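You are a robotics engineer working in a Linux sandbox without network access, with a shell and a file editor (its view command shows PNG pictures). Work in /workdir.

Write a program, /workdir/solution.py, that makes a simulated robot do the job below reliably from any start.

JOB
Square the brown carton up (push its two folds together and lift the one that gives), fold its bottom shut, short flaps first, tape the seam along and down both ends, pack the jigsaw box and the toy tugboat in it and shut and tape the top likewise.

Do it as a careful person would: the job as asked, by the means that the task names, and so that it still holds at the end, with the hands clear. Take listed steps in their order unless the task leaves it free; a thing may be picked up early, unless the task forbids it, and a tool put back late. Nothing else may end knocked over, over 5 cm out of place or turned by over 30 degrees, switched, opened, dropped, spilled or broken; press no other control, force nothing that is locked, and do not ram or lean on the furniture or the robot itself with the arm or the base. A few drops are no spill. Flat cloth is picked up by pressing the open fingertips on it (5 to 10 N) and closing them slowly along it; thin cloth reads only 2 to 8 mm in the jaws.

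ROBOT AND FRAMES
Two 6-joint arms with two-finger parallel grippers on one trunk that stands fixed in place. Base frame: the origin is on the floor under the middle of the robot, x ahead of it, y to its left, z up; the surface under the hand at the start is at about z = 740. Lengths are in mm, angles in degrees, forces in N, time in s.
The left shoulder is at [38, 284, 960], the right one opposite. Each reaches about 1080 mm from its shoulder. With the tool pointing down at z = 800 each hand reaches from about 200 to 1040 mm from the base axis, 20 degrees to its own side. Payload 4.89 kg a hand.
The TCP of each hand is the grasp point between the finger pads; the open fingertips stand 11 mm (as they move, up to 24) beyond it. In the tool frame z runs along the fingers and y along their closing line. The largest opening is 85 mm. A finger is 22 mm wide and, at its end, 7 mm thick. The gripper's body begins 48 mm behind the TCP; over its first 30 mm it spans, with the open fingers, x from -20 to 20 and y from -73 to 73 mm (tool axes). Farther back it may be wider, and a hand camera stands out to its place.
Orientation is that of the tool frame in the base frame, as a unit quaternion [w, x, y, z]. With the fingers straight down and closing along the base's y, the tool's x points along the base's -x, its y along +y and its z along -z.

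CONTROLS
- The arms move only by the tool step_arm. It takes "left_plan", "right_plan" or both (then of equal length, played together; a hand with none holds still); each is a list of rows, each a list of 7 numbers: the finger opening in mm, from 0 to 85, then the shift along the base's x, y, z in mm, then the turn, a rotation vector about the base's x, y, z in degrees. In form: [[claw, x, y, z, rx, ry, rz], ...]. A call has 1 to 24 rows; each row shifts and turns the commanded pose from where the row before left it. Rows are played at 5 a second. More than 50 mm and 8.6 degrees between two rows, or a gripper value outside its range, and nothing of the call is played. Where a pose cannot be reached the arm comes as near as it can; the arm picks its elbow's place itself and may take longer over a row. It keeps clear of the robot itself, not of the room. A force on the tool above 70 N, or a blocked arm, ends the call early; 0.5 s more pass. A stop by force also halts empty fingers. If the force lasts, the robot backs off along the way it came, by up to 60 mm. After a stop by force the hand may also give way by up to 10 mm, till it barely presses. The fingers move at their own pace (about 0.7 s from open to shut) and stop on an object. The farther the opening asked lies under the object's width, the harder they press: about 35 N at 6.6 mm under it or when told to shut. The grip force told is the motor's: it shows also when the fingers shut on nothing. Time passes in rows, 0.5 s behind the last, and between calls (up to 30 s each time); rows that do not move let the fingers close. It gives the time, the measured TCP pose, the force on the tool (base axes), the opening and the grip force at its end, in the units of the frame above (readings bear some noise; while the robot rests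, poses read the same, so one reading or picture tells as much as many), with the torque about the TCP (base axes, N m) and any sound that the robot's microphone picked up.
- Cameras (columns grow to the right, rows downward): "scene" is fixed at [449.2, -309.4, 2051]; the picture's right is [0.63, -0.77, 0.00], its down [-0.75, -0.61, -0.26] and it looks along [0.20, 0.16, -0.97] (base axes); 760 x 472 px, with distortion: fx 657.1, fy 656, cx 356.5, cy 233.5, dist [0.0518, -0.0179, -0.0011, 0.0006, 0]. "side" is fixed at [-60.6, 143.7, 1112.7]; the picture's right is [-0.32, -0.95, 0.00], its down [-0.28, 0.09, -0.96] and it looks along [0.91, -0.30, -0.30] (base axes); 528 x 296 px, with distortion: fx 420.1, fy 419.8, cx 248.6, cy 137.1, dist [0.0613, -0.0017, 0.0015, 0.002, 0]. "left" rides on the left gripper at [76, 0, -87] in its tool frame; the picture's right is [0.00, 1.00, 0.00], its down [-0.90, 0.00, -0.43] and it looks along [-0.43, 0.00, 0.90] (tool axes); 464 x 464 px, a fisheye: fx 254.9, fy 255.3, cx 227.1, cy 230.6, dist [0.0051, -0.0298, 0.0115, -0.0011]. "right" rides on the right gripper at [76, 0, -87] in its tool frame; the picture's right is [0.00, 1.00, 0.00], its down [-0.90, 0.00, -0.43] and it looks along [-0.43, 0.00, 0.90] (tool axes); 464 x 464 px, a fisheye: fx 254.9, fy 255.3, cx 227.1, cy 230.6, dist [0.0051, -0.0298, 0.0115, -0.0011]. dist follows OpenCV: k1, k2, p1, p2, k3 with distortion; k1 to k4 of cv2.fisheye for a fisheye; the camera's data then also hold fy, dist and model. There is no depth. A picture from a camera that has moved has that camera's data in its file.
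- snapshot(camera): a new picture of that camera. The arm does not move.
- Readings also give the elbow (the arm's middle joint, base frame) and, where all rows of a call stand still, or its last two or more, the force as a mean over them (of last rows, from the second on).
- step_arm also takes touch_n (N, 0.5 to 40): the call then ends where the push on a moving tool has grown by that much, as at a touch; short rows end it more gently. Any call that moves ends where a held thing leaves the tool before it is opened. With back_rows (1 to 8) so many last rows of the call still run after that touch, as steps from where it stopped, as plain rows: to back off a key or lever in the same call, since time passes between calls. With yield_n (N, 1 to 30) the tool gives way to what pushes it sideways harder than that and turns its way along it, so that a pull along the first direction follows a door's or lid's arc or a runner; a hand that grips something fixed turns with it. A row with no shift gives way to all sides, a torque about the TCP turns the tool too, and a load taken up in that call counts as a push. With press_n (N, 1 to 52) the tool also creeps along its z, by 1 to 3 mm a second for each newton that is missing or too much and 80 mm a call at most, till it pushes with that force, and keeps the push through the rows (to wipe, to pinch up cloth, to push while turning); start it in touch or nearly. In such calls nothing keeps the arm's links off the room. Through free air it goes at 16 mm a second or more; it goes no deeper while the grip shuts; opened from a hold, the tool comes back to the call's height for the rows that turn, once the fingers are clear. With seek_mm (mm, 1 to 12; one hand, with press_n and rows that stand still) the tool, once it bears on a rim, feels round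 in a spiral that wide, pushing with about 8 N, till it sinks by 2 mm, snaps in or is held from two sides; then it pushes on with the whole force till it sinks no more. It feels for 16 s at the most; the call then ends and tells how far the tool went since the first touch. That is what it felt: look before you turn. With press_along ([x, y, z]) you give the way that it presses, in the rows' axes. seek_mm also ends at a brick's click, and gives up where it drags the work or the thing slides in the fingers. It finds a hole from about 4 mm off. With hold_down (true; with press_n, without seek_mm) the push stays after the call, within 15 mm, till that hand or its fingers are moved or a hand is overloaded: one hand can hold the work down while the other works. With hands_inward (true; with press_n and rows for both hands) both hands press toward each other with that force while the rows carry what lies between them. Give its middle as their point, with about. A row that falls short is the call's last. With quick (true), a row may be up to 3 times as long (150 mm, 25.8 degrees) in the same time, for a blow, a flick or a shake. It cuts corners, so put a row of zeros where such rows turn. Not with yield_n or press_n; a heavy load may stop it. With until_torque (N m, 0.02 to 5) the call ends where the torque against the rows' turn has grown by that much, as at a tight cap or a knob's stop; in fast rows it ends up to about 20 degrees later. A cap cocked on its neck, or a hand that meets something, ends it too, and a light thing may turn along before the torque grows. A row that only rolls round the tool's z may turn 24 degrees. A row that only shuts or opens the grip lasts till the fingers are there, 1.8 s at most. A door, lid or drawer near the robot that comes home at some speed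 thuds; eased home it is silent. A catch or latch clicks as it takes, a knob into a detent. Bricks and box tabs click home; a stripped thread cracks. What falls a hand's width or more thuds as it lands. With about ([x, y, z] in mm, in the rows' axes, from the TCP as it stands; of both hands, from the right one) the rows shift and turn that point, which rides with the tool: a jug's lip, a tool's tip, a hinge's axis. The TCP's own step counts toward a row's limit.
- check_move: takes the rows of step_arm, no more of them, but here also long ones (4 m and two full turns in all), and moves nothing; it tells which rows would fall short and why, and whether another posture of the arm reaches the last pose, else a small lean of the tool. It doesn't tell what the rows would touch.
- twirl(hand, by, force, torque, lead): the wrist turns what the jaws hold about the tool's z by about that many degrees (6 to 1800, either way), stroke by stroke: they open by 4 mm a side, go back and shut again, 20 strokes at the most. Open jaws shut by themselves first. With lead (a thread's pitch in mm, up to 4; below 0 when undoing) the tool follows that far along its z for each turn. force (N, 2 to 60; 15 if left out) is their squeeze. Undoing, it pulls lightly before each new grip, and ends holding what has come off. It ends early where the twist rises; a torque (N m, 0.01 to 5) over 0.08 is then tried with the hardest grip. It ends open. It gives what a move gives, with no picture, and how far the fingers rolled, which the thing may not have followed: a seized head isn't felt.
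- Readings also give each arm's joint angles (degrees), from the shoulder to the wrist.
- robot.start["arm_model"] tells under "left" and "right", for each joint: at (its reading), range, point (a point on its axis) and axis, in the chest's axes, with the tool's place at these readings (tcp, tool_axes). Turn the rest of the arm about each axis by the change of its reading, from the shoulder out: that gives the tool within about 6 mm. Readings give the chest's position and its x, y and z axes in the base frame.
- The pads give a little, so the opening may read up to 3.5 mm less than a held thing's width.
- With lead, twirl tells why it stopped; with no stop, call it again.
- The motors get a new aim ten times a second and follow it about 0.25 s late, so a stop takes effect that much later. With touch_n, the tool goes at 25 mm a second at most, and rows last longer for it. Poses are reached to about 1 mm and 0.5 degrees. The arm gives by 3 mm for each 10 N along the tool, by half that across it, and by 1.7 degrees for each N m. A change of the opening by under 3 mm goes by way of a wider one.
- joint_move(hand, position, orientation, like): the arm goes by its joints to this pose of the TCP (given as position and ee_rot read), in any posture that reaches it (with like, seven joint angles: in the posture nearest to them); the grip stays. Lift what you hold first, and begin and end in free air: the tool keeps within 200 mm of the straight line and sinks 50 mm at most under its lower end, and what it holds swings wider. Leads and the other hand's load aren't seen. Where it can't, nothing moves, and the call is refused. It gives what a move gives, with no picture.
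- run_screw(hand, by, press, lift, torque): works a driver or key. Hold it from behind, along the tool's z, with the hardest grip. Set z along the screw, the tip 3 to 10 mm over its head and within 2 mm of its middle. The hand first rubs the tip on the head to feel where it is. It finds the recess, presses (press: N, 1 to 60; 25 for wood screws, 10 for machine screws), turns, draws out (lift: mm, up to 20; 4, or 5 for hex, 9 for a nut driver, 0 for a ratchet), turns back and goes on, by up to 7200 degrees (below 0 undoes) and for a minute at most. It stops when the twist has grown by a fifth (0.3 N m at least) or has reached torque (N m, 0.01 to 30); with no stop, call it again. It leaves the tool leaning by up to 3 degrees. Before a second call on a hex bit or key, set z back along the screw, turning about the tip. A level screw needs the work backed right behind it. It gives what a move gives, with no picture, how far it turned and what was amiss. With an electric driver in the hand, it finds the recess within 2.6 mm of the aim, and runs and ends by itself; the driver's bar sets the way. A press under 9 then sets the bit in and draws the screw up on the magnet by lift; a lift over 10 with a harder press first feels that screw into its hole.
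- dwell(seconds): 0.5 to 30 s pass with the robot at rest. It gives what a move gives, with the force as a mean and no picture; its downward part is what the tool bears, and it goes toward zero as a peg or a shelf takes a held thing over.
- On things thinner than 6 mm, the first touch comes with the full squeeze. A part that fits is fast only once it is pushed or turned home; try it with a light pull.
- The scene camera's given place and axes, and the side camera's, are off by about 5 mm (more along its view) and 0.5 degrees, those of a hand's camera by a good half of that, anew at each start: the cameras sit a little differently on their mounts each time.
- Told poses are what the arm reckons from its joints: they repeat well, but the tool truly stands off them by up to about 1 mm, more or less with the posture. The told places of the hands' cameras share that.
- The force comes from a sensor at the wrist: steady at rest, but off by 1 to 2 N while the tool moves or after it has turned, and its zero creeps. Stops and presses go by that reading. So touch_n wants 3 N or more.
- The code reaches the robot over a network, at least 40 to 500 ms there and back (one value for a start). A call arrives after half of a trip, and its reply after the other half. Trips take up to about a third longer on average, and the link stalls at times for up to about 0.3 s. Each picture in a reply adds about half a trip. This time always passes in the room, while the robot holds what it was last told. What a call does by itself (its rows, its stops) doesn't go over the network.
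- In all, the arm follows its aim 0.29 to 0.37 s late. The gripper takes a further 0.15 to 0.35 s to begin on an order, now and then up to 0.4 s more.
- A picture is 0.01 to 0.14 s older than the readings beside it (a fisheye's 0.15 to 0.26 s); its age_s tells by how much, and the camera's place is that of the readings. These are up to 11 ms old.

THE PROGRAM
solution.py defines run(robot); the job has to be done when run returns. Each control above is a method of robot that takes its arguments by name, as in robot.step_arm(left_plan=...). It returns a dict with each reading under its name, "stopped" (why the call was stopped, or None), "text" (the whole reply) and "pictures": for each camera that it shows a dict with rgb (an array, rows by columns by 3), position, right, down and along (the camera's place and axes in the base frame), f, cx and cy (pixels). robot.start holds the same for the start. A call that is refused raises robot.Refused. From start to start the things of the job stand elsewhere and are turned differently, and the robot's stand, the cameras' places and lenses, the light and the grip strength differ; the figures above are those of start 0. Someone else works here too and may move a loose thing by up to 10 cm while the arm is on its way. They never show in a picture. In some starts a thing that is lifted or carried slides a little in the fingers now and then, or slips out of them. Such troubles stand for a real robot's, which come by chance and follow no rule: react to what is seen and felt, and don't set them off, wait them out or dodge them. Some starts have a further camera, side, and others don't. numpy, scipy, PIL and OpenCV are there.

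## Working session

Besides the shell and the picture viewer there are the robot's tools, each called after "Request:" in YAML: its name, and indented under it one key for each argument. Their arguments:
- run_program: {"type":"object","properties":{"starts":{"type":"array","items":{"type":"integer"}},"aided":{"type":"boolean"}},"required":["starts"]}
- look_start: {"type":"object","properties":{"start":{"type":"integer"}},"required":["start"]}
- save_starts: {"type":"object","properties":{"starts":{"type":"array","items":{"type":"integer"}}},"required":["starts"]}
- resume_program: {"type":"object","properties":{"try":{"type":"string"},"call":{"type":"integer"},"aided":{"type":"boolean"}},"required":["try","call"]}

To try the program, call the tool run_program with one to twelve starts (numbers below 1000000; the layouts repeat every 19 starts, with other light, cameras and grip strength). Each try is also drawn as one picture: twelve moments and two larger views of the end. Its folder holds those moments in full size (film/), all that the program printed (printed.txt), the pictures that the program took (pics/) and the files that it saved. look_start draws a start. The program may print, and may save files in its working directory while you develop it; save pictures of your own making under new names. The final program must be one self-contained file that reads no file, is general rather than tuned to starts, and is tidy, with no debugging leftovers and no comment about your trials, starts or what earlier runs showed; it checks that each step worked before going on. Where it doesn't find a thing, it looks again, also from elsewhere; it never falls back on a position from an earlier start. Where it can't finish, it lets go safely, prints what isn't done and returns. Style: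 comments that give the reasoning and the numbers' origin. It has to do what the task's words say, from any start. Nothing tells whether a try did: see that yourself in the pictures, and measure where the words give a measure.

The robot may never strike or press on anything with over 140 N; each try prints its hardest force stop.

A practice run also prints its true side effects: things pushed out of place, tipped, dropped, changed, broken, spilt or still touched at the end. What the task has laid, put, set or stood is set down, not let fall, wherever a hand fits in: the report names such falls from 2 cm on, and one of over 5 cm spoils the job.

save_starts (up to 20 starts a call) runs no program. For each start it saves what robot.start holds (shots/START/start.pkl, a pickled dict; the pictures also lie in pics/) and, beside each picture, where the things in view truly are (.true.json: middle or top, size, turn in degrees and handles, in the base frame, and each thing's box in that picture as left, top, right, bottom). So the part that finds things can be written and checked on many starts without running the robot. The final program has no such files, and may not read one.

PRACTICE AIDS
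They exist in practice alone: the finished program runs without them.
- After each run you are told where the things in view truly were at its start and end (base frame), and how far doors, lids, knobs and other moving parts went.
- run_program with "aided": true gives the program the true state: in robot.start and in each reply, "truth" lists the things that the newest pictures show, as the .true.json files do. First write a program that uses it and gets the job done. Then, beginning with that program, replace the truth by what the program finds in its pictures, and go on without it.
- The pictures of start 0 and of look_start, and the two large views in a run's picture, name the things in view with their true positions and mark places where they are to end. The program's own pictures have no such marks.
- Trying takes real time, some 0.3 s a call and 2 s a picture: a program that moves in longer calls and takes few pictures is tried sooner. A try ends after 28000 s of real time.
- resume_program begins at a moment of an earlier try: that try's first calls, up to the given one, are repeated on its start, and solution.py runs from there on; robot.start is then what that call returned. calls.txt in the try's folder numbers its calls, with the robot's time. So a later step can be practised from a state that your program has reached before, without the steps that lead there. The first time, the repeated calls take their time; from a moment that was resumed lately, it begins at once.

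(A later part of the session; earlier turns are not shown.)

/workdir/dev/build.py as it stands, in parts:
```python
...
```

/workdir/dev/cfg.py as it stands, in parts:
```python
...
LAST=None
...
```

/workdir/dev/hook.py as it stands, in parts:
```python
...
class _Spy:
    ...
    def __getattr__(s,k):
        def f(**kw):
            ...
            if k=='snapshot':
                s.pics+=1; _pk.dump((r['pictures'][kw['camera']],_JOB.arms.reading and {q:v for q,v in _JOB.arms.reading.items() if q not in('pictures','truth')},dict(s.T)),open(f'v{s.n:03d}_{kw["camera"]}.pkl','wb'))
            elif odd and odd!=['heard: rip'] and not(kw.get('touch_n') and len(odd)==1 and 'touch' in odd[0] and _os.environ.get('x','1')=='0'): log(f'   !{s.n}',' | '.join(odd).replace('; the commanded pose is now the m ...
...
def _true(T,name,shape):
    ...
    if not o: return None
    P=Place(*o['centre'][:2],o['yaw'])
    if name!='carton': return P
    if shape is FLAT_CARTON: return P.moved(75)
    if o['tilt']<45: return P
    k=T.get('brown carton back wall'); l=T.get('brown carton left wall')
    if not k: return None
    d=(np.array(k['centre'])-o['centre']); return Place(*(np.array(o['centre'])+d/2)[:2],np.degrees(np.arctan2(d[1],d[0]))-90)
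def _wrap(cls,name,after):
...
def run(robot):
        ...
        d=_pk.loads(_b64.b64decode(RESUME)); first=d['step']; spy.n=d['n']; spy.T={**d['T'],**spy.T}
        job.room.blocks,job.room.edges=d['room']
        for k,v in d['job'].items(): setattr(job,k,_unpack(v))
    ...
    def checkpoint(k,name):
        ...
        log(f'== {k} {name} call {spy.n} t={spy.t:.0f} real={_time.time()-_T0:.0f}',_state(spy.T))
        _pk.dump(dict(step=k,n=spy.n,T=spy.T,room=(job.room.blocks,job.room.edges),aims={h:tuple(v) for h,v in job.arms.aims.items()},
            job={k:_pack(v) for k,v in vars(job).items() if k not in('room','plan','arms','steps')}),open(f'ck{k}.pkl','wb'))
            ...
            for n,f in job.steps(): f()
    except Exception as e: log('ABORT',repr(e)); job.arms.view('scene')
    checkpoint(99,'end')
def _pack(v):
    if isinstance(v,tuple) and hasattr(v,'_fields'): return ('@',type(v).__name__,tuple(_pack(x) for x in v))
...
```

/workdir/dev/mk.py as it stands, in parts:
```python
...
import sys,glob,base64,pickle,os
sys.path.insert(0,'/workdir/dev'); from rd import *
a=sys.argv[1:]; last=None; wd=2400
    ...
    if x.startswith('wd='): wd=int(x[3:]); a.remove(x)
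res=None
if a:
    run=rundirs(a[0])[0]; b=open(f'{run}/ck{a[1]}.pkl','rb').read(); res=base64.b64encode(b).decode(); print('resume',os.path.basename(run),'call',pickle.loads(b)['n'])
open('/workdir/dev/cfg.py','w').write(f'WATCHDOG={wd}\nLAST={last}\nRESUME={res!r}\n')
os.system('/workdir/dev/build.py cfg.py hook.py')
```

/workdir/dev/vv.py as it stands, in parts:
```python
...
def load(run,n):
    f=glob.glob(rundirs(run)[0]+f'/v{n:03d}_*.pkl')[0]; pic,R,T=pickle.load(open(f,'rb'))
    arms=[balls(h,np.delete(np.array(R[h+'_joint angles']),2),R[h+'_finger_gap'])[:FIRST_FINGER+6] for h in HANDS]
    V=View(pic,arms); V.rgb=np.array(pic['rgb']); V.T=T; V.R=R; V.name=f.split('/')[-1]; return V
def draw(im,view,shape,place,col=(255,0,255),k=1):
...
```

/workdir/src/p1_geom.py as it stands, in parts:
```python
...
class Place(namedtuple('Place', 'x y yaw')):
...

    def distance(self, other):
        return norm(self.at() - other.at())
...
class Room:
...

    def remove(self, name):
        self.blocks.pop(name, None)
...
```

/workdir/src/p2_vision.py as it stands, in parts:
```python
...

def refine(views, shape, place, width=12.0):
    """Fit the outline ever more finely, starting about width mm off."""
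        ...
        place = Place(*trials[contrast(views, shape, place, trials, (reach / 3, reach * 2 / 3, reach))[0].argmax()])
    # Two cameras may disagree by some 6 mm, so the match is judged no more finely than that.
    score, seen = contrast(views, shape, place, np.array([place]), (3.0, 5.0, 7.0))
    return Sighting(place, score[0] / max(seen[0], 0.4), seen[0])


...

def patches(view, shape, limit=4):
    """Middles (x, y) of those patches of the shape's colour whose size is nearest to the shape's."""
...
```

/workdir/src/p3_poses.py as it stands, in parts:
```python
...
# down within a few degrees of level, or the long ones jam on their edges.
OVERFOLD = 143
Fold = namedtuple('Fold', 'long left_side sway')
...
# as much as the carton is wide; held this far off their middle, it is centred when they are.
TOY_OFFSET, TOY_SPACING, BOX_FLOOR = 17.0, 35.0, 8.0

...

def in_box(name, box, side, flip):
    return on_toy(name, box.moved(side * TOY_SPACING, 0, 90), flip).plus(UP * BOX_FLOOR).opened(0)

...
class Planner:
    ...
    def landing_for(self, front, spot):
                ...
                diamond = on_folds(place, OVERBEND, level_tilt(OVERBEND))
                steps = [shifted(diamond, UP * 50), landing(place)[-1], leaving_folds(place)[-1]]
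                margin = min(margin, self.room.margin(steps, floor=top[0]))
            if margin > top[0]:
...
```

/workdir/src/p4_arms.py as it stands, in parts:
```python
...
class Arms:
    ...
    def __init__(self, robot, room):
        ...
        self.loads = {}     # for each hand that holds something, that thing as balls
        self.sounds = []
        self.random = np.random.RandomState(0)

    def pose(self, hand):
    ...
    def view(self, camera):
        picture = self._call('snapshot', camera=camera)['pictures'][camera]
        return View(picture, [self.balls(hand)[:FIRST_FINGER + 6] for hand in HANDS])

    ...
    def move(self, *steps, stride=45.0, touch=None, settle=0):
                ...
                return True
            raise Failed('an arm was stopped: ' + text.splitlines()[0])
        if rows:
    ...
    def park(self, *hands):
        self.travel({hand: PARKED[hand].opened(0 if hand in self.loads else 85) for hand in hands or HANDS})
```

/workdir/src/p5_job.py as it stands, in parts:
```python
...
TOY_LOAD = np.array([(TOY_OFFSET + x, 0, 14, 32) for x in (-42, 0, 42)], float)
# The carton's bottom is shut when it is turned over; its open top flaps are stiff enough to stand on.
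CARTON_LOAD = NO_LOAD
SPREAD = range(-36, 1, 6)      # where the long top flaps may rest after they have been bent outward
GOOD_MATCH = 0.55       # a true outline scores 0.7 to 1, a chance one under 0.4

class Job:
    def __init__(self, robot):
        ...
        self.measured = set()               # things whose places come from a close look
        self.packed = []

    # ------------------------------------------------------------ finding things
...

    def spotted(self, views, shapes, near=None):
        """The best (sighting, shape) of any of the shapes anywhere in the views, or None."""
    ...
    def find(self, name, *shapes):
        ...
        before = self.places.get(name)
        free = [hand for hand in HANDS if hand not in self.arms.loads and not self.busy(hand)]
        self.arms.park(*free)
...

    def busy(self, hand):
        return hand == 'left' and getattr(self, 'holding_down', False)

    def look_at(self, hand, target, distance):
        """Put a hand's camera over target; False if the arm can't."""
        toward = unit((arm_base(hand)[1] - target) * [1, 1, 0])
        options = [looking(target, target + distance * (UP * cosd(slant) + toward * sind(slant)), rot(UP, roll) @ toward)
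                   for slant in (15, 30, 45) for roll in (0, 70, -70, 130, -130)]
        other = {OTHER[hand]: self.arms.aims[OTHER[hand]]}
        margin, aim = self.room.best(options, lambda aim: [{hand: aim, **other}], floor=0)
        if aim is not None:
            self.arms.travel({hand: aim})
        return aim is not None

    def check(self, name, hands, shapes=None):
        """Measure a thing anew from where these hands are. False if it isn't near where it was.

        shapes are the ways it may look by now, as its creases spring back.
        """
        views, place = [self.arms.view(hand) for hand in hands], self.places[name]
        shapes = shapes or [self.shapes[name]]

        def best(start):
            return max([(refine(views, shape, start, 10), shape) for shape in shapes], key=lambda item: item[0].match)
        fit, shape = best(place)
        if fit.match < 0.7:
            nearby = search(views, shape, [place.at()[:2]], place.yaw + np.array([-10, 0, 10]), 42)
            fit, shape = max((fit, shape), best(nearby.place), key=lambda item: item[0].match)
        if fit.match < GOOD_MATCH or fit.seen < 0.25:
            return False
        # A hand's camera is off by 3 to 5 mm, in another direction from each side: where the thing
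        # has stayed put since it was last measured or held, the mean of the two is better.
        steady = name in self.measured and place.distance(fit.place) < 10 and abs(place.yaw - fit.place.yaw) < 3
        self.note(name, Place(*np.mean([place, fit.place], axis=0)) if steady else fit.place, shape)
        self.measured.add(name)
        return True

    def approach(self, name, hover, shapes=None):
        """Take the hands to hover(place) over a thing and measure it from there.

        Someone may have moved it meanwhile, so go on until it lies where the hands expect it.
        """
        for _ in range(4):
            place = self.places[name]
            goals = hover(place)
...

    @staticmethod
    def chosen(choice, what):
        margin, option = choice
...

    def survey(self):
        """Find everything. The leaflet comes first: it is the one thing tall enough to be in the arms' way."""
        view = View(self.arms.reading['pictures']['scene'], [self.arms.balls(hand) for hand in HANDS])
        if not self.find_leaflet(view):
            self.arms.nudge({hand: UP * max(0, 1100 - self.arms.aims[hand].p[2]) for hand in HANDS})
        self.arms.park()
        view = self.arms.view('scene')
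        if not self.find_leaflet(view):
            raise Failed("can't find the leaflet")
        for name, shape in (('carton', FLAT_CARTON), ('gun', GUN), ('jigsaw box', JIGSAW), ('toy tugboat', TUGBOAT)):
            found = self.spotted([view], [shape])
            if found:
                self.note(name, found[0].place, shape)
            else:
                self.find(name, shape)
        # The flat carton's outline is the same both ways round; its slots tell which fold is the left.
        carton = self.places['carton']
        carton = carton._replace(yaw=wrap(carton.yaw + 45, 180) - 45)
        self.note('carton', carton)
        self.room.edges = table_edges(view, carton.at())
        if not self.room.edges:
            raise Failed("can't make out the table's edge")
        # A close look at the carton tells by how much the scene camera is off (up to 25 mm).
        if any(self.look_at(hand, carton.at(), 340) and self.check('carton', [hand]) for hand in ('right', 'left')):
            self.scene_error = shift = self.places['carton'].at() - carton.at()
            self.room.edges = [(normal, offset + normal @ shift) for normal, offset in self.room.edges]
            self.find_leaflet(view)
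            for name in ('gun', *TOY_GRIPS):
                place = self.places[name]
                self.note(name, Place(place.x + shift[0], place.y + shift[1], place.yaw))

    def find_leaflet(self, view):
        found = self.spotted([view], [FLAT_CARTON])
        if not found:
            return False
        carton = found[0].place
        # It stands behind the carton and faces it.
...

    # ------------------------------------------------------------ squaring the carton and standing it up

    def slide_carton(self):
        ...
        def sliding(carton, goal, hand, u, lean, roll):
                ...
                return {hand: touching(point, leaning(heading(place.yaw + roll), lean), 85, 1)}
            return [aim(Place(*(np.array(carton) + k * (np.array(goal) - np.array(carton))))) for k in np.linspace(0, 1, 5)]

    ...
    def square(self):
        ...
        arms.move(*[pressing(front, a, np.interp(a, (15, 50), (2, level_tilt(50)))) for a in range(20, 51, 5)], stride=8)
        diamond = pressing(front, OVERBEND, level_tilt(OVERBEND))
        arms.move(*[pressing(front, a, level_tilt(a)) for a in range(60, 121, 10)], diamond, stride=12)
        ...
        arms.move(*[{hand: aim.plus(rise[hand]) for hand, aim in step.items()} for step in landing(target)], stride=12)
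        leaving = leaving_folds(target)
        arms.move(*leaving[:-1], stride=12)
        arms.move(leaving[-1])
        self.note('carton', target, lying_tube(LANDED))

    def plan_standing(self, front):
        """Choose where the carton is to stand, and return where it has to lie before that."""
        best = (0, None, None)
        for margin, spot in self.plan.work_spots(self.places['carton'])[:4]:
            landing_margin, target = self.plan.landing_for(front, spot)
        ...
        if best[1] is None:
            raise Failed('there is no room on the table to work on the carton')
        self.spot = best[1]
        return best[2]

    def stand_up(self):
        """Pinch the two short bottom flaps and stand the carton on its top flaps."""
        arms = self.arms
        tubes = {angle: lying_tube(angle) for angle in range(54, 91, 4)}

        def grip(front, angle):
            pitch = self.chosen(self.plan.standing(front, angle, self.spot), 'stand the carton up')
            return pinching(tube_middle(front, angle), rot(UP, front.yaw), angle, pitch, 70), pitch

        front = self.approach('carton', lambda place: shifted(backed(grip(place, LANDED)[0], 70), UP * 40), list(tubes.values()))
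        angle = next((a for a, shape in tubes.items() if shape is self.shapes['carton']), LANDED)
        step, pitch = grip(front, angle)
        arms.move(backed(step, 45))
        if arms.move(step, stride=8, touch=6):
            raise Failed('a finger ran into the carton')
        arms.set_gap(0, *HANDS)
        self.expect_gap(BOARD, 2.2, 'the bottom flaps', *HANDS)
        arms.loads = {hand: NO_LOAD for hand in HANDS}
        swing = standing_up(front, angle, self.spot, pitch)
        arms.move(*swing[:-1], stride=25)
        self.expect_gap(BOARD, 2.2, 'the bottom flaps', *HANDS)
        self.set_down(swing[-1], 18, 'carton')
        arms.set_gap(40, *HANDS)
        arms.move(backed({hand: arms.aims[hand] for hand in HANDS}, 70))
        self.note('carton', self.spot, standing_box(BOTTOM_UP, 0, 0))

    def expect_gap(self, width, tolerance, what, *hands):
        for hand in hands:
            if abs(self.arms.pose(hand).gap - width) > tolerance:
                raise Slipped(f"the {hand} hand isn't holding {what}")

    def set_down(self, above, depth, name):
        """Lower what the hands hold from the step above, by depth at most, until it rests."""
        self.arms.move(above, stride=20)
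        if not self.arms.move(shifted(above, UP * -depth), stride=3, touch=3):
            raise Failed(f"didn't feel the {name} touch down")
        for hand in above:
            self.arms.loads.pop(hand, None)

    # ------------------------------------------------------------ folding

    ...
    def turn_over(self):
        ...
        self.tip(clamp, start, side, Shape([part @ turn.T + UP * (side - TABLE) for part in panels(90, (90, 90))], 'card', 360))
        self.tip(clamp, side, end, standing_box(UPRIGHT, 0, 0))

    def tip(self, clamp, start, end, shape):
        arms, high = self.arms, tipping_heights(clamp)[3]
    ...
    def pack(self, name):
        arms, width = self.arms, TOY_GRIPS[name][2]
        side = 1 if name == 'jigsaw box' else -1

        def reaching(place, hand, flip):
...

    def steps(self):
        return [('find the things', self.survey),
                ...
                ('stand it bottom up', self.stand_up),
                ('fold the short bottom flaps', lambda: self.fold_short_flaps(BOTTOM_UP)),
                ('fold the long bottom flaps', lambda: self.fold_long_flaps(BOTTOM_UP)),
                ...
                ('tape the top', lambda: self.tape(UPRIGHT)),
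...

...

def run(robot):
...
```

```bash
cd /workdir/dev; cat > /tmp/e.py <<'E'
import sys; sys.path.insert(0,'/workdir/dev')
from ed import sub
sub('p3_poses.py',[("""                steps = [shifted(diamond, UP * 50), landing(place)[-1], leaving_folds(place)[-1]]
""","""                halfway = on_folds(front.toward(place, 0.5), OVERBEND, level_tilt(OVERBEND))
                steps = [shifted(halfway, UP * 50), shifted(diamond, UP * 50), landing(place)[-1], leaving_folds(place)[-1]]
""")])
sub('p1_geom.py',[("    def distance(self, other):","""    def toward(self, other, share):
        return Place(*(np.array(self) + share * (np.array(other) - np.array(self))))

    def distance(self, other):""")])
sub('p5_job.py',[
("""# The carton's bottom is shut when it is turned over; its open top flaps are stiff enough to stand on.
CARTON_LOAD = NO_LOAD
""",""),
("        self.packed = []\n","        self.holding_down = False           # the left hand is keeping the long flaps shut\n        self.packed = []\n"),
("hand not in self.arms.loads and not self.busy(hand)]","hand not in self.arms.loads and not (hand == 'left' and self.holding_down)]"),
(("    def busy(self","    def look_at("),""),
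(("    def look_at(","    @staticmethod\n    def chosen"),'''    def look_at(self, hand, target, distance):
        """Put a hand's camera over target; False if the arm can't."""
        toward = unit((arm_base(hand)[1] - target) * [1, 1, 0])
        options = [looking(target, target + distance * (UP * cosd(slant) + toward * sind(slant)), rot(UP, roll) @ toward)
                   for slant in (15, 30, 45) for roll in (180, 120, -120, 60, -60, 0)]
        other = {OTHER[hand]: self.arms.aims[OTHER[hand]]}
        margin, aim = self.room.best(options, lambda aim: [{hand: aim, **other}], floor=0)
        if aim is not None:
            self.arms.travel({hand: aim})
        return aim is not None

    def check(self, name, hands, shapes=None):
        """Measure a thing anew from where these hands are. False if it isn't near where it was.

        shapes are the ways it may look by now, as its creases spring back.
        """
        views, place = [self.arms.view(hand) for hand in hands], self.places[name]
        shapes = shapes or [self.shapes[name]]

        def best(start):
            return max([(refine(views, shape, start, 10), shape) for shape in shapes], key=lambda item: item[0].match)
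        fit, shape = best(place)
        if fit.match < 0.7:
            nearby = search(views, shape, [place.at()[:2]], place.yaw + np.array([-10, 0, 10]), 42)
            fit, shape = max((fit, shape), best(nearby.place), key=lambda item: item[0].match)
        self.watch_others(name, views)
        if fit.match < GOOD_MATCH or fit.seen < 0.25:
            return False
        # A hand's camera is off by 3 to 5 mm, in another direction from each side. If the thing has
        # stayed put since it was last measured or held, the new look only corrects its place in part.
        if name in self.measured and place.distance(fit.place) < 10 and abs(place.yaw - fit.place.yaw) < 4:
            self.note(name, place.toward(fit.place, np.clip(fit.seen - 0.4, 0.1, 0.5)), shape)
        else:
            self.note(name, fit.place, shape)
            self.measured = self.measured | {name} if fit.seen > 0.55 else self.measured - {name}
        return True

    def watch_others(self, name, views):
        """Follow the small things, should someone have moved them."""
        for other in {'gun', *TOY_GRIPS} & set(self.room.blocks) - {name}:
            shape, place = self.shapes[other], self.places[other]
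            for view in views:
                score, seen = contrast([view], shape, place, np.array([place]), (8.0, 12.0))
                if seen[0] > 0.7 and score[0] < 0.3:
                    found = self.spotted([view], [shape], place)
                    if found and 20 < place.distance(found[0].place) < 160:
                        self.note(other, found[0].place)
                        self.measured.discard(other)
                        break

    def measure(self, name, shapes=None):
        """Take a look at a thing from high over it, where all of its outline shows."""
        self.measured.discard(name)
        for _ in range(2):
            top = np.vstack(self.shapes[name].parts)[:, 2].max()
            target = self.places[name].at(z=TABLE + top * 0.7)
            for hand in sorted(self.free_hands(), key=lambda hand: norm(target - arm_base(hand)[1])):
                self.arms.park(*[other for other in self.free_hands() if other != hand])
                if self.look_at(hand, target, 300) and self.check(name, [hand], shapes) and name in self.measured:
                    return self.places[name]
            self.find(name, *(shapes or ())[::2])
        raise Failed(f"can't get a good look at the {name}")

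    def approach(self, name, hover, shapes=None):
        """Take the hands to hover(place) over a thing and measure it from there.

        Someone may have moved it meanwhile, so go on until it lies where the hands expect it.
        """
        for _ in range(4):
            place = self.places[name]
            goals = hover(place)
            self.arms.travel(goals)
            if not self.check(name, goals, shapes):
                self.find(name, *(shapes or ())[::2])
            elif name not in self.measured and self.free_hands():
                self.measure(name, shapes)
            elif place.distance(self.places[name]) < 30 and abs(place.yaw - self.places[name].yaw) < 8:
                return self.places[name]
        raise Failed(f"can't get a good look at the {name}")

'''),
("""        free = [hand for hand in HANDS if hand not in self.arms.loads and not (hand == 'left' and self.holding_down)]
""","""        free = self.free_hands()
"""),
("    def spotted(self","""    def free_hands(self):
        return [hand for hand in HANDS if hand not in self.arms.loads and not (hand == 'left' and self.holding_down)]

    def spotted(self"""),
(("    def survey(self):","    # ------------------------------------------------------------ squaring"),'''    def survey(self):
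        """Take the arms out of the scene camera's way, and find everything."""
        # Until the leaflet has been seen, the hands keep above its height everywhere.
        self.room.put('leaflet', Place(0, 0, 0), cuboid((500, 1500), both(900), (0, 270)))
        self.arms.nudge({hand: UP * max(0, 1070 - self.arms.aims[hand].p[2]) for hand in HANDS})
        self.arms.park()
        view = self.arms.view('scene')
        for name, shape in (('carton', FLAT_CARTON), ('gun', GUN), ('jigsaw box', JIGSAW), ('toy tugboat', TUGBOAT)):
            found = self.spotted([view], [shape])
            if found:
                self.note(name, found[0].place, shape)
            else:
                self.find(name, shape)
        carton = self.places['carton']
        self.room.edges = table_edges(view, carton.at())
        if not self.room.edges:
            raise Failed("can't make out the table's edge")
        # The leaflet stands square to the table, behind the carton.
        fits = [search([view], LEAFLET, [(carton.at() + 290 * normal)[:2]], [np.degrees(np.arctan2(-normal[0], normal[1]))], 200)
                for normal, _ in self.room.edges]
        leaflet = max(fits, key=lambda fit: fit.match * min(fit.seen, 0.8))
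        if leaflet.match < 0.3:
            raise Failed("can't find the leaflet")
        self.room.put('leaflet', leaflet.place, *LEAFLET_BLOCKS, BEHIND_LEAFLET)
        # The flat carton's outline is the same both ways round. Its bottom flaps lie toward the table's front.
        carton = carton._replace(yaw=leaflet.place.yaw + wrap(carton.yaw - leaflet.place.yaw, 180))
        self.note('carton', carton)
        # A close look at the carton tells by how much the scene camera is off (up to 25 mm).
        shift = self.measure('carton').at() - carton.at()
        if norm(shift) < 30:
            self.scene_error = shift
            self.room.shift(shift, but='carton')
            for name in ('gun', *TOY_GRIPS):
                self.places[name] = Place(*(self.places[name].at() + shift)[:2], self.places[name].yaw)

'''),
("""            return [aim(Place(*(np.array(carton) + k * (np.array(goal) - np.array(carton))))) for k in np.linspace(0, 1, 5)]""",
 """            return [aim(carton.toward(goal, k)) for k in np.linspace(0, 1, 5)]"""),
(("        diamond = pressing(front, OVERBEND","        leaving = leaving_folds"),'''        arms.move(*[pressing(front, a, level_tilt(a)) for a in (60, 70, 80, 90, 100, 110, 116)], stride=12)
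        # Held like this it is carried, over the toys, to where it can be stood up.
        carried = [shifted(pressing(front.toward(target, k), 116, level_tilt(116)), UP * 50) for k in np.linspace(0, 1, 7)]
        arms.move(*carried, pressing(target, 116, level_tilt(116)), stride=25)
        arms.move(pressing(target, OVERBEND, level_tilt(OVERBEND)), stride=8)
        arms.wait(12)
        arms.move(*[{hand: aim.plus(rise[hand]) for hand, aim in step.items()} for step in landing(target)], stride=12)
'''),
("        self.note('carton', target, lying_tube(LANDED))","        self.note('carton', target.moved(SHORT_HINGES / 2 * cosd(LANDED)), lying_tube(LANDED))\n        self.measured.discard('carton')"),
(("    def stand_up(self):","    def expect_gap("),'''    def stand_up(self):
        """Tip the lying carton onto its top flaps."""
        tubes = [lying_tube(opening) for opening in range(58, 95, 4)]
        clamp = self.chosen(self.plan.standing(self.measure('carton', tubes)), 'stand the carton up')
        bottom_up, lying, _, _ = tipping_heights(clamp)
        self.tip(clamp, lying, bottom_up, standing_box(BOTTOM_UP, 0, 0))

    def set_straight(self):
        """Carry the standing carton to the work spot by its short flaps, and leave it square.

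        The flaps have 3 mm of play between the long walls, so they jam if these are 2.5 degrees askew.
        """
        arms = self.arms
        skewed = {opening: standing_box(BOTTOM_UP, 0, 0, opening) for opening in np.arange(78, 99, 1.5)}
        for attempt in range(4):
            box = self.measure('carton', list(skewed.values()))
            opening = next(angle for angle, shape in skewed.items() if shape is self.shapes['carton'])
            if self.plan.spot_margin(self.spot, -5) < 3:
                self.spot = self.work_spots()[0][1]
            if abs(opening - 90) < 2 and box.distance(self.spot) < 10 and abs(wrap(box.yaw - self.spot.yaw)) < 3:
                return
            way = self.chosen(self.plan.carrying(box, self.spot), 'carry the carton')
            box = self.approach('carton', lambda box: backed(pinching(box, opening, *way, 70), 90))
            grip = pinching(box, opening, *way, 50)
            arms.move(backed(grip, 55))
            if arms.move(grip, stride=8, touch=5):
                raise Failed('a finger came down on a flap')
            arms.set_gap(0, *HANDS)
            self.expect_gap(BOARD, 2.2, 'the bottom flaps', *HANDS)
            arms.loads = {hand: NO_LOAD for hand in HANDS}
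            # The creases still pull toward the flat shape: bend them the other way while it is carried.
            bent = 90 + np.clip(2 * (90 - opening), -6, 12)
            arms.move(*[shifted(pinching(box.toward(self.spot, k), bent, *way, 0), UP * 65) for k in np.linspace(0, 1, 7)], stride=20)
            self.expect_gap(BOARD, 2.2, 'the bottom flaps', *HANDS)
            self.set_down(shifted(pinching(self.spot, 90.5, *way, 0), UP * 9), 18, 'carton')
            arms.set_gap(40, *HANDS)
            arms.move(backed({hand: arms.aims[hand] for hand in HANDS}, 70))
            self.note('carton', self.spot, skewed[90])
        raise Failed("the carton doesn't stay square")

'''),
("        for attempt in range(4):\n            box = self.measure","        for _ in range(4):\n            box = self.measure"),
("""    def plan_standing(self, front):""","""    def work_spots(self):
        spots = self.plan.work_spots(self.places['carton'])
        if not spots:
            raise Failed('there is no room on the table to work on the carton')
        return spots

    def plan_standing(self, front):"""),
("self.plan.work_spots(self.places['carton'])[:4]","self.work_spots()[:4]"),
("raise Failed('there is no room on the table to work on the carton')\n        self.spot","raise Failed('there is no room on the table to lay the opened carton down')\n        self.spot"),
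("        self.tip(clamp, side, end, standing_box(UPRIGHT, 0, 0))\n","        self.tip(clamp, side, end, standing_box(UPRIGHT, 0, 0))\n        self.measure('carton')\n"),
("""                ('fold the short bottom""","""                ('set it straight', self.set_straight),
                ('fold the short bottom"""),
("""    def steps(self):""",'''    # ------------------------------------------------------------ the whole

    def let_go(self):
        """After a failure: put down whatever is held, and take the hands up and away."""
        arms = self.arms
        self.holding_down = False
        arms.move(backed({hand: arms.pose(hand)._replace(gap=arms.aims[hand].gap) for hand in self.free_hands()}, 50), stride=15)
        arms.park(*self.free_hands())

    def work(self):
        steps = self.steps()
        for done, (name, step) in enumerate(steps):
            for attempt in range(TRIES):
                try:
                    step()
                    break
                except Failed as failure:
                    print(f'Trouble while trying to {name}: {failure}.')
                    if TRIES > 1:
                        self.let_go()
            else:
                print('Not done: ' + '; '.join(name for name, _ in steps[done:]) + '.')
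                return
        print('The carton is packed and taped.')

    def steps(self):'''),
("GOOD_MATCH = 0.55 ","TRIES = 1\nGOOD_MATCH = 0.55 "),
(("def run(robot):","        step()\n"),"def run(robot):\n    Job(robot).work()\n@@"),("@@        step()\n",""),
])
sub('p1_geom.py',[("    def remove(self, name):",'''    def shift(self, by, but):
        """Move everything that has been entered, but for one thing."""
        for name in set(self.blocks) - {but}:
            self.blocks[name] = [(centre + by, axes, half) for centre, axes, half in self.blocks[name]]
        self.edges = [(normal, offset + normal @ by) for normal, offset in self.edges]

    def remove(self, name):''')])
sub('p4_arms.py',[("""        self.travel({hand: PARKED[hand].opened(0 if hand in self.loads else 85) for hand in hands or HANDS})""",
"""        goals = {hand: PARKED[hand].opened(0 if hand in self.loads else 85) for hand in hands
                 if norm(self.pose(hand).p - PARKED[hand].p) > 5}
        if goals:
            self.travel(goals, settle=0)"""),
("raise Failed('an arm was stopped: ' + text.splitlines()[0])","raise Failed('an arm was stopped: ' + (why or 'it would not go all the way'))")])
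sub('p5_job.py',[("self.arms.park()","self.arms.park(*HANDS)"),("('take the hands away', self.arms.park)]","('take the hands away', lambda: self.arms.park(*HANDS))]")])
s=open('/workdir/dev/hook.py').read()
s=s.replace("    if o['tilt']<45: return P\n","""    k=T.get('brown carton back wall')
    if o['tilt']<45: return P.moved(75*cosd(180-k['now'])) if k else P
""").replace("np.degrees(np.arctan2(d[1],d[0]))-90)","o['yaw'])")
s=s.replace("""    except Exception as e: log('ABORT',repr(e)); job.arms.view('scene')
""","""    except Exception as e: log('ABORT',repr(e))
    job.arms.view('scene')
""")
open('/workdir/dev/hook.py','w').write(s)
E
python3 /tmp/e.py; ./mk.py wd=1500; cat > t3.py <<'E'
from lay import *
for i in range(19):
    S=cam.start(i); 
    class R: start=S
    A=Arms(R,Room()); print(i,[None if (q:=inverse(h,A.aims[h].plus(UP*max(0,1070-A.aims[h].p[2])))) is None else round(joint_room(q)) for h in HANDS],end='; ')
E
timeout 100 python3 t3.py
```

```text
0 [195, 195]; 1 [187, 195]; 2 [191, 195]; 3 [195, 195]; 4 [195, 195]; 5 [195, 195]; 6 [195, 195]; 7 [195, 177]; 8 [195, 195]; 9 [163, 191]; 10 [195, 166]; 11 [195, 194]; 12 [195, 181]; 13 [174, 181]; 14 [174, 195]; 15 [195, 195]; 16 [156, 179]; 17 [159, 188]; 18 [161, 195]; 
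```

Request:
run_program:
  starts: [2,3]
  aided: true

```text
start 2: the program ran to its end; ended at 406 s after 119 calls; force stops 0; side effects: toy carton back bottom is still touched; toy carton front bottom is still touched; picture: runs/039_start2/film.png
truly, at the start (base frame, mm): brown carton middle [639.0, -128.0, 742.0], turned -29.0 degrees; jigsaw box middle [569.0, 128.0, 760.0], turned -85.0 degrees; brown carton inside top [615.0, -171.0, 818.0], turned -29.0 degrees; toy tugboat middle [438.0, 15.0, 763.0], turned 132.0 degrees; brown carton back bottom flap middle [724.0, -283.0, 751.0], turned to 0.0 degrees (shut 90.0, open 0.0); brown carton left top flap middle [651.0, -32.0, 748.0], turned to 0.0 degrees (shut 90.0, open 0.0); brown carton front bottom flap middle [593.0, -210.0, 742.0], turned to 0.0 degrees (shut 90.0, open 0.0); brown carton back wall middle [770.0, -200.0, 751.0], turned to 178.0 degrees (shut 90.0, open 0.0); brown carton front top flap middle [684.0, -46.0, 742.0], turned to 0.0 degrees (shut 90.0, open 0.0); brown carton left bottom flap middle [564.0, -190.0, 748.0], turned to 0.0 degrees (shut 90.0, open 0.0); brown carton left wall middle [608.0, -111.0, 748.0], turned to 2.0 degrees (shut 90.0, open 0.0); red tape gun middle [961.0, -420.0, 769.0], turned 59.0 degrees; brown carton back top flap middle [815.0, -118.0, 751.0], turned to 0.0 degrees (shut 90.0, open 0.0)
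truly, at the end (base frame, mm): brown carton middle [677.0, -205.0, 875.0], turned 21.0 degrees; jigsaw box middle [569.0, 128.0, 760.0], turned -85.0 degrees; brown carton inside top [649.0, -132.0, 923.0], turned 21.0 degrees; toy tugboat middle [438.0, 15.0, 763.0], turned 132.0 degrees; brown carton front bottom flap middle [674.0, -195.0, 968.0], turned to 12.4 degrees (shut 90.0, open 0.0); brown carton back bottom flap middle [626.0, -69.0, 964.0], turned to 15.8 degrees (shut 90.0, open 0.0); brown carton back wall middle [623.0, -61.0, 872.0], turned to 90.4 degrees (shut 90.0, open 0.0); brown carton left bottom flap middle [580.0, -158.0, 933.0], turned to 78.8 degrees (shut 90.0, open 0.0); brown carton right bottom flap middle [719.0, -105.0, 918.0], turned to 101.0 degrees (shut 90.0, open 0.0); brown carton left wall middle [546.0, -173.0, 874.0], turned to 89.6 degrees (shut 90.0, open 0.0); brown carton right wall middle [754.0, -92.0, 873.0], turned to 89.6 degrees (shut 90.0, open 0.0); brown carton front top flap middle [678.0, -206.0, 782.0], turned to 1.1 degrees (shut 90.0, open 0.0); brown carton back top flap middle [623.0, -63.0, 778.0], turned to 0.0 degrees (shut 90.0, open 0.0); brown carton left top flap middle [546.0, -175.0, 784.0], turned to 0.0 degrees (shut 90.0, open 0.0); brown carton right top flap middle [755.0, -95.0, 783.0], turned to 0.0 degrees (shut 90.0, open 0.0); red tape gun middle [961.0, -420.0, 769.0], turned 59.0 degrees
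truly, parts that move: brown carton back bottom flap turns from 90 (shut) to 0 (open) degrees: 0 at the start, 0 to 15.8 on the way, 15.8 at the end; brown carton left top flap turns from 90 (shut) to 0 (open) degrees: 0 at the start, 0 to 0 on the way, 0 at the end; brown carton front bottom flap turns from 90 (shut) to 0 (open) degrees: 0 at the start, 0 to 12.7 on the way, 12.4 at the end; brown carton back wall turns from 90 (shut) to 0 (open) degrees: 178 at the start, 50.3 to 178 on the way, 90.4 at the end; brown carton front top flap turns from 90 (shut) to 0 (open) degrees: 0 at the start, 0 to 1.2 on the way, 1.1 at the end; brown carton left bottom flap turns from 90 (shut) to 0 (open) degrees: 0 at the start, -0.3 to 130.4 on the way, 78.8 at the end; brown carton left wall turns from 90 (shut) to 0 (open) degrees: 2 at the start, 2 to 129.7 on the way, 89.6 at the end; brown carton back top flap turns from 90 (shut) to 0 (open) degrees: 0 at the start, -0.2 to 0 on the way, 0 at the end
Trouble while trying to fold the long bottom flaps: the long flaps jam on the short ones.
Not done: fold the long bottom flaps; tape the bottom; turn the carton over; spread its top flaps; pack the jigsaw box; pack the toy tugboat; fold the short top flaps; fold the long top flaps; tape the top; take the hands away.

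start 3: the program ran to its end; ended at 242 s after 72 calls; force stops 0; side effects: none; picture: runs/039_start3/film.png
truly, at the start (base frame, mm): brown carton middle [679.0, -103.0, 742.0], turned -66.0 degrees; jigsaw box middle [706.0, 149.0, 760.0], turned -93.0 degrees; brown carton inside top [634.0, -123.0, 818.0], turned -66.0 degrees; toy tugboat middle [484.0, 58.0, 763.0], turned 125.0 degrees; brown carton right bottom flap middle [672.0, -308.0, 744.0], turned to -0.0 degrees (shut 90.0, open 0.0); brown carton back bottom flap middle [654.0, -278.0, 751.0], turned to 0.0 degrees (shut 90.0, open 0.0); brown carton right wall middle [754.0, -272.0, 744.0], turned to 2.0 degrees (shut 90.0, open 0.0); brown carton back wall middle [740.0, -240.0, 751.0], turned to 178.0 degrees (shut 90.0, open 0.0); brown carton right top flap middle [836.0, -235.0, 744.0], turned to -0.0 degrees (shut 90.0, open 0.0); brown carton back top flap middle [826.0, -202.0, 751.0], turned to 0.0 degrees (shut 90.0, open 0.0); brown carton front bottom flap middle [593.0, -141.0, 742.0], turned to 0.0 degrees (shut 90.0, open 0.0); brown carton left bottom flap middle [583.0, -107.0, 748.0], turned to 0.0 degrees (shut 90.0, open 0.0); brown carton left top flap middle [747.0, -34.0, 748.0], turned to 0.0 degrees (shut 90.0, open 0.0); brown carton left wall middle [665.0, -70.0, 748.0], turned to 2.0 degrees (shut 90.0, open 0.0); brown carton front top flap middle [765.0, -65.0, 742.0], turned to 0.0 degrees (shut 90.0, open 0.0); leaflet middle [1036.0, 53.0, 873.0], turned -48.0 degrees
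truly, at the end (base frame, mm): brown carton middle [719.0, -151.0, 742.0], turned -90.0 degrees; jigsaw box middle [706.0, 149.0, 760.0], turned -93.0 degrees; brown carton inside top [669.0, -151.0, 818.0], turned -90.0 degrees; toy tugboat middle [484.0, 58.0, 763.0], turned 125.0 degrees
truly, parts that move: brown carton right bottom flap turns from 90 (shut) to 0 (open) degrees: -0 at the start, -0 to -0 on the way, -0 at the end; brown carton back bottom flap turns from 90 (shut) to 0 (open) degrees: 0 at the start, 0 to 0 on the way, 0 at the end; brown carton right wall turns from 90 (shut) to 0 (open) degrees: 2 at the start, 2 to 128.7 on the way, 73.3 at the end; brown carton back wall turns from 90 (shut) to 0 (open) degrees: 178 at the start, 51.3 to 178 on the way, 106.7 at the end; brown carton right top flap turns from 90 (shut) to 0 (open) degrees: -0 at the start, -0 to -0 on the way, -0 at the end; brown carton back top flap turns from 90 (shut) to 0 (open) degrees: 0 at the start, 0 to 0 on the way, 0 at the end; brown carton front bottom flap turns from 90 (shut) to 0 (open) degrees: 0 at the start, 0 to 0 on the way, 0 at the end; brown carton left bottom flap turns from 90 (shut) to 0 (open) degrees: 0 at the start, 0 to 0 on the way, 0 at the end
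Trouble while trying to stand it bottom up: can't get a good look at the carton.
Not done: stand it bottom up; set it straight; fold the short bottom flaps; fold the long bottom flaps; tape the bottom; turn the carton over; spread its top flaps; pack the jigsaw box; pack the toy tugboat; fold the short top flaps; fold the long top flaps; tape the top; take the hands away.
```

```bash
cd /workdir/dev; ./l.sh
```

```text
##### 039_start2
== 0 find the things call 0 t=0 real=0 C[639,-128,742] y-29 t0 W=2
  check#8 carton True m0.98 s1.00 [706,-159,-29] err[1.4,5.8,-0.0] C[639,-128,742] y-29 t0 W=2
== 1 square the carton up call 8 t=27 real=37 C[639,-128,742] y-29 t0 W=2
  check#14 carton True m0.77 s0.48 [706,-159,-29] err[1.3,5.5,-0.0] C[639,-128,742] y-29 t0 W=2
  spot [660,-124,20] landing [680,-122,-75]
   !24 stopped in row 4 (right hand): the held thing left the tool
== 2 stand it bottom up call 30 t=104 real=169 C[677,-128,742] y-75 t0 W=70
  check#36 carton True m0.97 s0.90 [684,-147,-75] err[-0.1,6.0,0.3] C[677,-128,742] y-75 t0 W=70
  check#41 carton True m0.78 s0.63 [683,-148,-75] err[-0.8,5.7,0.4] C[677,-128,742] y-75 t0 W=70
== 3 set it straight call 51 t=165 real=261 C[608,-168,871] y-74 t90 W=89
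  check#58 carton True m0.86 s0.76 [681,-142,-73] err[-0.8,6.5,1.0] C[608,-168,871] y-74 t90 W=89
  check#63 carton True m0.84 s0.58 [681,-142,-73] err[-0.8,5.9,1.1] C[608,-168,871] y-74 t90 W=89
  check#79 carton True m0.86 s0.85 [658,-117,19] err[-1.5,6.8,-0.2] C[686,-196,871] y19 t90 W=92
  check#86 carton True m0.80 s0.66 [658,-118,19] err[-1.9,5.5,-0.2] C[686,-196,871] y19 t90 W=92
  check#102 carton True m0.86 s0.84 [662,-124,21] err[-1.4,7.1,0.2] C[690,-203,871] y21 t90 W=90
== 4 fold the short bottom flaps call 102 t=333 real=501 C[690,-203,871] y21 t90 W=90
  check#108 carton True m0.95 s0.52 [662,-125,21] err[-1.2,6.4,0.4] C[690,-203,871] y21 t90 W=90
== 5 fold the long bottom flaps call 112 t=390 real=561 C[679,-207,871] y22 t90 Lb=79 W=89 Rb=101
  check#116 carton True m0.88 s0.60 [650,-132,21] err[-1.5,3.3,-0.9] C[679,-207,871] y22 t90 Lb=79 W=89 Rb=101
  FAIL#118 Failed('the long flaps jam on the short ones') fold_long_flaps:1490 C[678,-205,876] y21 t92 Kb=16 Fb=13 Lb=79 W=90 Rb=101
== 99 end call 119 t=405 real=574 C[678,-205,876] y21 t92 Kb=16 Fb=12 Lb=79 W=90 Rb=101
Trouble while trying to fold the long bottom flaps: the long flaps jam on the short ones.
Not done: fold the long bottom flaps; tape the bottom; turn the carton over; spread its top flaps; pack the jigsaw box; pack the toy tugboat; fold the short top flaps; fold the long top flaps; tape the top; take the hands away.
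##### 039_start3
== 0 find the things call 0 t=0 real=0 C[679,-103,742] y-66 t0 W=2
  check#8 carton True m0.97 s1.00 [718,-175,-65] err[8.5,-3.1,1.0] C[679,-103,742] y-66 t0 W=2
== 1 square the carton up call 8 t=26 real=34 C[679,-103,742] y-66 t0 W=2
  check#13 carton True m0.81 s0.56 [717,-174,-65] err[7.2,-2.8,0.9] C[679,-103,742] y-66 t0 W=2
  spot [680,-139,-20] landing [725,-146,-90]
== 2 stand it bottom up call 28 t=94 real=152 C[719,-151,742] y-90 t0 W=73
  check#35 carton True m0.96 s0.89 [724,-181,-90] err[5.2,-8.6,-0.2] C[719,-151,742] y-90 t0 W=73
  check#40 carton False m0.55 s1.00 [724,-181,-90] err[5.2,-8.6,-0.2] C[719,-151,742] y-90 t0 W=73
  find#44 carton [727,-178,-91]
  check#49 carton False m0.75 s1.00 [727,-178,-91] err[7.5,-5.3,-0.7] C[719,-151,742] y-90 t0 W=73
  find#53 carton [727,-178,-91]
  check#58 carton False m0.76 s1.00 [727,-178,-91] err[7.9,-5.2,-0.5] C[719,-151,742] y-90 t0 W=73
  find#62 carton [727,-178,-91]
  check#67 carton False m0.76 s1.00 [727,-178,-91] err[7.9,-5.2,-0.7] C[719,-151,742] y-90 t0 W=73
  find#71 carton [727,-178,-91]
  FAIL#71 Failed("can't get a good look at the carton") approach:1249 < tip:1579 < stand_up:1413 C[719,-151,742] y-90 t0 W=73
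== 99 end call 72 t=241 real=359 C[719,-151,742] y-90 t0 W=73
Trouble while trying to stand it bottom up: can't get a good look at the carton.
Not done: stand it bottom up; set it straight; fold the short bottom flaps; fold the long bottom flaps; tape the bottom; turn the carton over; spread its top flaps; pack the jigsaw box; pack the toy tugboat; fold the short top flaps; fold the long top flaps; tape the top; take the hands away.
```

```bash
cd /workdir/dev
cat > /tmp/e.py <<'E'
import sys; sys.path.insert(0,'/workdir/dev')
from ed import sub
sub('p2_vision.py',[("""    @staticmethod
    def _grey(""",'''    def correct(self, error):
        """Move the camera by a shift (mm) and a turn (degrees) along its own axes."""
        self.eye = self.eye + error[:3] @ self.axes
        self.axes = Rotation.from_rotvec(error[3:], degrees=True).as_matrix().T @ self.axes

    @staticmethod
    def _grey('''),
("def patches(view",'''def calibrate(views, shape, place):
    """Find how the hands' cameras sit on their mounts, from {hand: [views]} of one thing.

    A camera's error turns with the hand while the thing stays put, so views with the hand rolled
    opposite ways tell the two apart. Returns the thing's place and {hand: error for View.correct}.
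    """
    # Unknowns: the thing's shift and turn, then each camera's. Their likely sizes keep the fit sane.
    likely = np.array([30, 30, 5] + [3, 3, 3, 0.3, 0.3, 0.3] * len(views))
    total = np.zeros(len(likely))
    for reach in (16, 10, 6, 5):
        rows, offsets = [np.diag(1 / likely)], [-total / likely]
        for k, view in ((k, view) for k, hand in enumerate(views) for view in views[hand]):
            points, normals = outline(shape, place, view.eye)
            points, normals = place.points(points), normals @ rot(UP, place.yaw).T
            across = view.sample(shape.colour, points + np.linspace(-reach, reach, 21)[:, None, None] * normals)
            clean = np.isfinite(across).all(0) & (across[:3].min(0) > 0.7) & (across[-3:].max(0) < 0.3)
            # How the outline moves outward in the picture with each unknown.
            row = np.zeros((len(points), len(likely)))
            row[:, :2] = normals[:, :2]
            row[:, 2] = np.radians(np.cross(points - place.at(), normals)[:, 2])
            row[:, 3 + 6 * k:6 + 6 * k] = -normals @ view.axes.T
            row[:, 6 + 6 * k:9 + 6 * k] = -np.radians(np.cross(points - view.eye, normals) @ view.axes.T)
            offset = (across.mean(0) - 0.5) * 2.1 * reach
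            weight = 0.5 / (1 + (offset[clean] / (reach / 3)) ** 2) ** 0.5
            rows.append(row[clean] * weight[:, None])
            offsets.append(offset[clean] * weight)
        step = np.linalg.lstsq(np.vstack(rows), np.concatenate(offsets), rcond=None)[0]
        total += step
        place = Place(*(place + step[:3]))
        for k, hand in enumerate(views):
            for view in views[hand]:
                view.correct(step[3 + 6 * k:9 + 6 * k])
    return place, dict(zip(views, total[3:].reshape(-1, 6)))


def patches(view''')])
sub('p4_arms.py',[("        self.sounds = []\n","        self.sounds = []\n        self.camera_errors = {}\n"),
("""        return View(picture, [self.balls(hand)[:FIRST_FINGER + 6] for hand in HANDS])""","""        view = View(picture, [self.balls(hand)[:FIRST_FINGER + 6] for hand in HANDS])
        view.correct(self.camera_errors.get(camera, np.zeros(6)))
        return view""")])
sub('p5_job.py',[
("    def look_at(self, hand, target, distance):","    def look_at(self, hand, target, distance, rolls=(180, 120, -120, 60, -60, 0)):"),
("for roll in (180, 120, -120, 60, -60, 0)]","for roll in rolls]"),
("""        # A close look at the carton tells by how much the scene camera is off (up to 25 mm).
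        shift = self.measure('carton').at() - carton.at()
""","""        # A close look at the carton tells by how much the scene camera is off (up to 25 mm).
        shift = self.calibrate_cameras().at() - carton.at()
"""),
("    # ------------------------------------------------------------ squaring",'''    def calibrate_cameras(self):
        """Look at the flat carton twice with each hand, rolled opposite ways. Returns its place."""
        for _ in range(3):
            views = {}
            for hand in HANDS:
                self.arms.park(OTHER[hand])
                views[hand] = [self.arms.view(hand) for rolls in ((90, 120, 60), (-90, -120, -60))
                               if self.look_at(hand, self.places['carton'].at(), 270, rolls)]
            every = views['left'] + views['right']
            start = search(every, FLAT_CARTON, [self.places['carton'].at()[:2]], [self.places['carton'].yaw], 28)
            place, errors = calibrate(views, FLAT_CARTON, start.place)
            # All views agree afterwards, unless the carton was moved between them.
            if len(every) > 2 and all(contrast([view], FLAT_CARTON, place, np.array([place]), (3.0,))[0][0] > 0.5 for view in every):
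                self.arms.camera_errors = errors
                self.note('carton', place)
                self.measured.add('carton')
                return place
            self.find('carton')
        raise Failed("the hands' cameras don't agree on the carton's place")

    # ------------------------------------------------------------ squaring'''),
("""            # The creases still pull toward the flat shape: bend them the other way while it is carried.
            bent = 90 + np.clip(2 * (90 - opening), -6, 12)
""","""            # The creases lag behind the hands, so these go a little past square.
            bent = 90 + (90 - opening) / 2
"""),("pinching(self.spot, 90.5, *way, 0)","pinching(self.spot, bent, *way, 0)"),
("    side = 1 if name == 'jigsaw box' else -1\n","@@\n"),("    @@\n",""),("in_box(name, box, side, flip)","in_box(name, box, flip)"),
])
sub('p3_poses.py',[("OVERFOLD = 143","OVERFOLD = 149"),
("TOY_OFFSET, TOY_SPACING, BOX_FLOOR = 17.0, 35.0, 8.0","TOY_OFFSET, BOX_FLOOR = 17.0, 8.0\n# Their u in the carton leaves room for a finger between them, and for the short flaps to swing past.\nTOY_PLACES = {'jigsaw box': 24.0, 'toy tugboat': -46.0}"),
("def in_box(name, box, side, flip):","def in_box(name, box, flip):"),("box.moved(side * TOY_SPACING, 0, 90)","box.moved(TOY_PLACES[name], 0, 90)")])
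s=open('/workdir/dev/hook.py').read()
s=s.replace("_RL=[]\n","""_wrap(Job,'calibrate_cameras',lambda job,p: log('  calib',{h:_r(e,1) for h,e in job.arms.camera_errors.items()},'err',_r(np.array(p)-_true(_SPY.T,'carton',FLAT_CARTON),1)))
_mv=Arms.move
def _move(self,*steps,**k):
    if TRACE and len(steps)>5 and sys._getframe(1).f_code.co_name in TRACE:
        for st in steps:
            r=_mv(self,st,**k); log('    ',_state(_SPY.T),*[_r(self.force(h)) for h in HANDS])
            if r: return r
        return False
    return _mv(self,*steps,**k)
import sys
if TRACE: Arms.move=_move
_wrap(Planner,'flaps',lambda s,r,*a,**k: None if k else log('   way',r[1],round(r[0])) if sys._getframe(2).f_code.co_name=='fold' and TRACE else None)
_RL=[]
""")
s=s.replace("job.room.blocks,job.room.edges=d['room']","job.room.blocks,job.room.edges=d['room']; job.arms.camera_errors=d.get('cams',{})")
s=s.replace("dict(step=k,","dict(cams=job.arms.camera_errors,step=k,")
s=s.replace("dict(s.T)),open(","dict(s.T),_JOB.arms.camera_errors.get(kw['camera'])),open(")
open('/workdir/dev/hook.py','w').write(s)
s=open('/workdir/dev/mk.py').read()
s=s.replace("res=None\n","res=None; trace=[]\nfor x in list(a):\n    if x.startswith('trace='): trace=x[6:].split(','); a.remove(x)\n",1).replace("LAST={last}\\n","LAST={last}\\nTRACE={trace}\\n")
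open('/workdir/dev/mk.py','w').write(s)
s=open('/workdir/dev/vv.py').read()
s=s.replace("pic,R,T=pickle.load(open(f,'rb'))","pic,R,T,*E=pickle.load(open(f,'rb'))").replace("V.rgb=np","V.correct(E[0] if E and E[0] is not None else np.zeros(6)); V.rgb=np")
open('/workdir/dev/vv.py','w').write(s)
E
python3 /tmp/e.py; ./mk.py wd=1500 last=6 trace=fold_short_flaps; cat > t3.py <<'E'
from vv import *
np.set_printoptions(suppress=True,precision=1,linewidth=200)
for r,ns in (('39.3',(8,12,13)),('39.2',(8,13,14))):
    Vs=[load(r,n) for n in ns]; P=tp(Vs[0].T).moved(75); views={h:[V for V in Vs if h in V.name] for h in HANDS}
    p,e=calibrate(views,FLAT_CARTON,P.moved(5,3,0.5)); print([V.name for V in Vs],np.array(p)-P,e,[contrast([V],FLAT_CARTON,p,np.array([p]),(3.0,)) for V in Vs])
E
timeout 100 python3 t3.py
```

```text
['v008_right.pkl', 'v012_left.pkl', 'v013_right.pkl'] [4.8 1.9 0.3] {'left': array([ 1.3, -0.3, -6.9,  0.1,  0.1, -0. ]), 'right': array([-2.7, -3.9,  1. , -0.6, -0.4, -0. ])} [(array([0.7]), array([0.9])), (array([0.5]), array([0.5])), (array([0.5]), array([0.6]))]
['v008_right.pkl', 'v013_left.pkl', 'v014_right.pkl'] [1.4 4.4 0.4] {'left': array([ 2.4,  0.2, -5.6,  0. ,  0.1, -0.1]), 'right': array([ 2. , -3.5, -2.6, -0.6, -0.2,  0.1])} [(array([0.8]), array([0.9])), (array([0.5]), array([0.6])), (array([0.2]), array([0.4]))]
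```

```bash
cd /workdir/dev; cat > /tmp/e.py <<'E'
import sys; sys.path.insert(0,'/workdir/dev')
from ed import sub
sub('p2_vision.py',[("""    # Two cameras may disagree by some 6 mm, so the match is judged no more finely than that.
    score, seen = contrast(views, shape, place, np.array([place]), (3.0, 5.0, 7.0))
    return Sighting(place, score[0] / max(seen[0], 0.4), seen[0])
""","""    return judge(views, shape, place)
"""),("def refine(views",'''def judge(views, shape, place):
    """How well the outline fits at place, to within the few mm that shapes and cameras are known."""
    score, seen = contrast(views, shape, place, np.array([place]), (3.0, 5.0, 7.0))
    return Sighting(place, score[0] / max(seen[0], 0.4), seen[0])


def refine(views''')])
sub('p5_job.py',[("all(contrast([view], FLAT_CARTON, place, np.array([place]), (3.0,))[0][0] > 0.5 for view in every)","all(judge([view], FLAT_CARTON, place).match > 0.7 for view in every)")])
E
python3 /tmp/e.py; ./mk.py wd=1500 last=5 trace=fold_short_flaps
```

```text
(no output)
```

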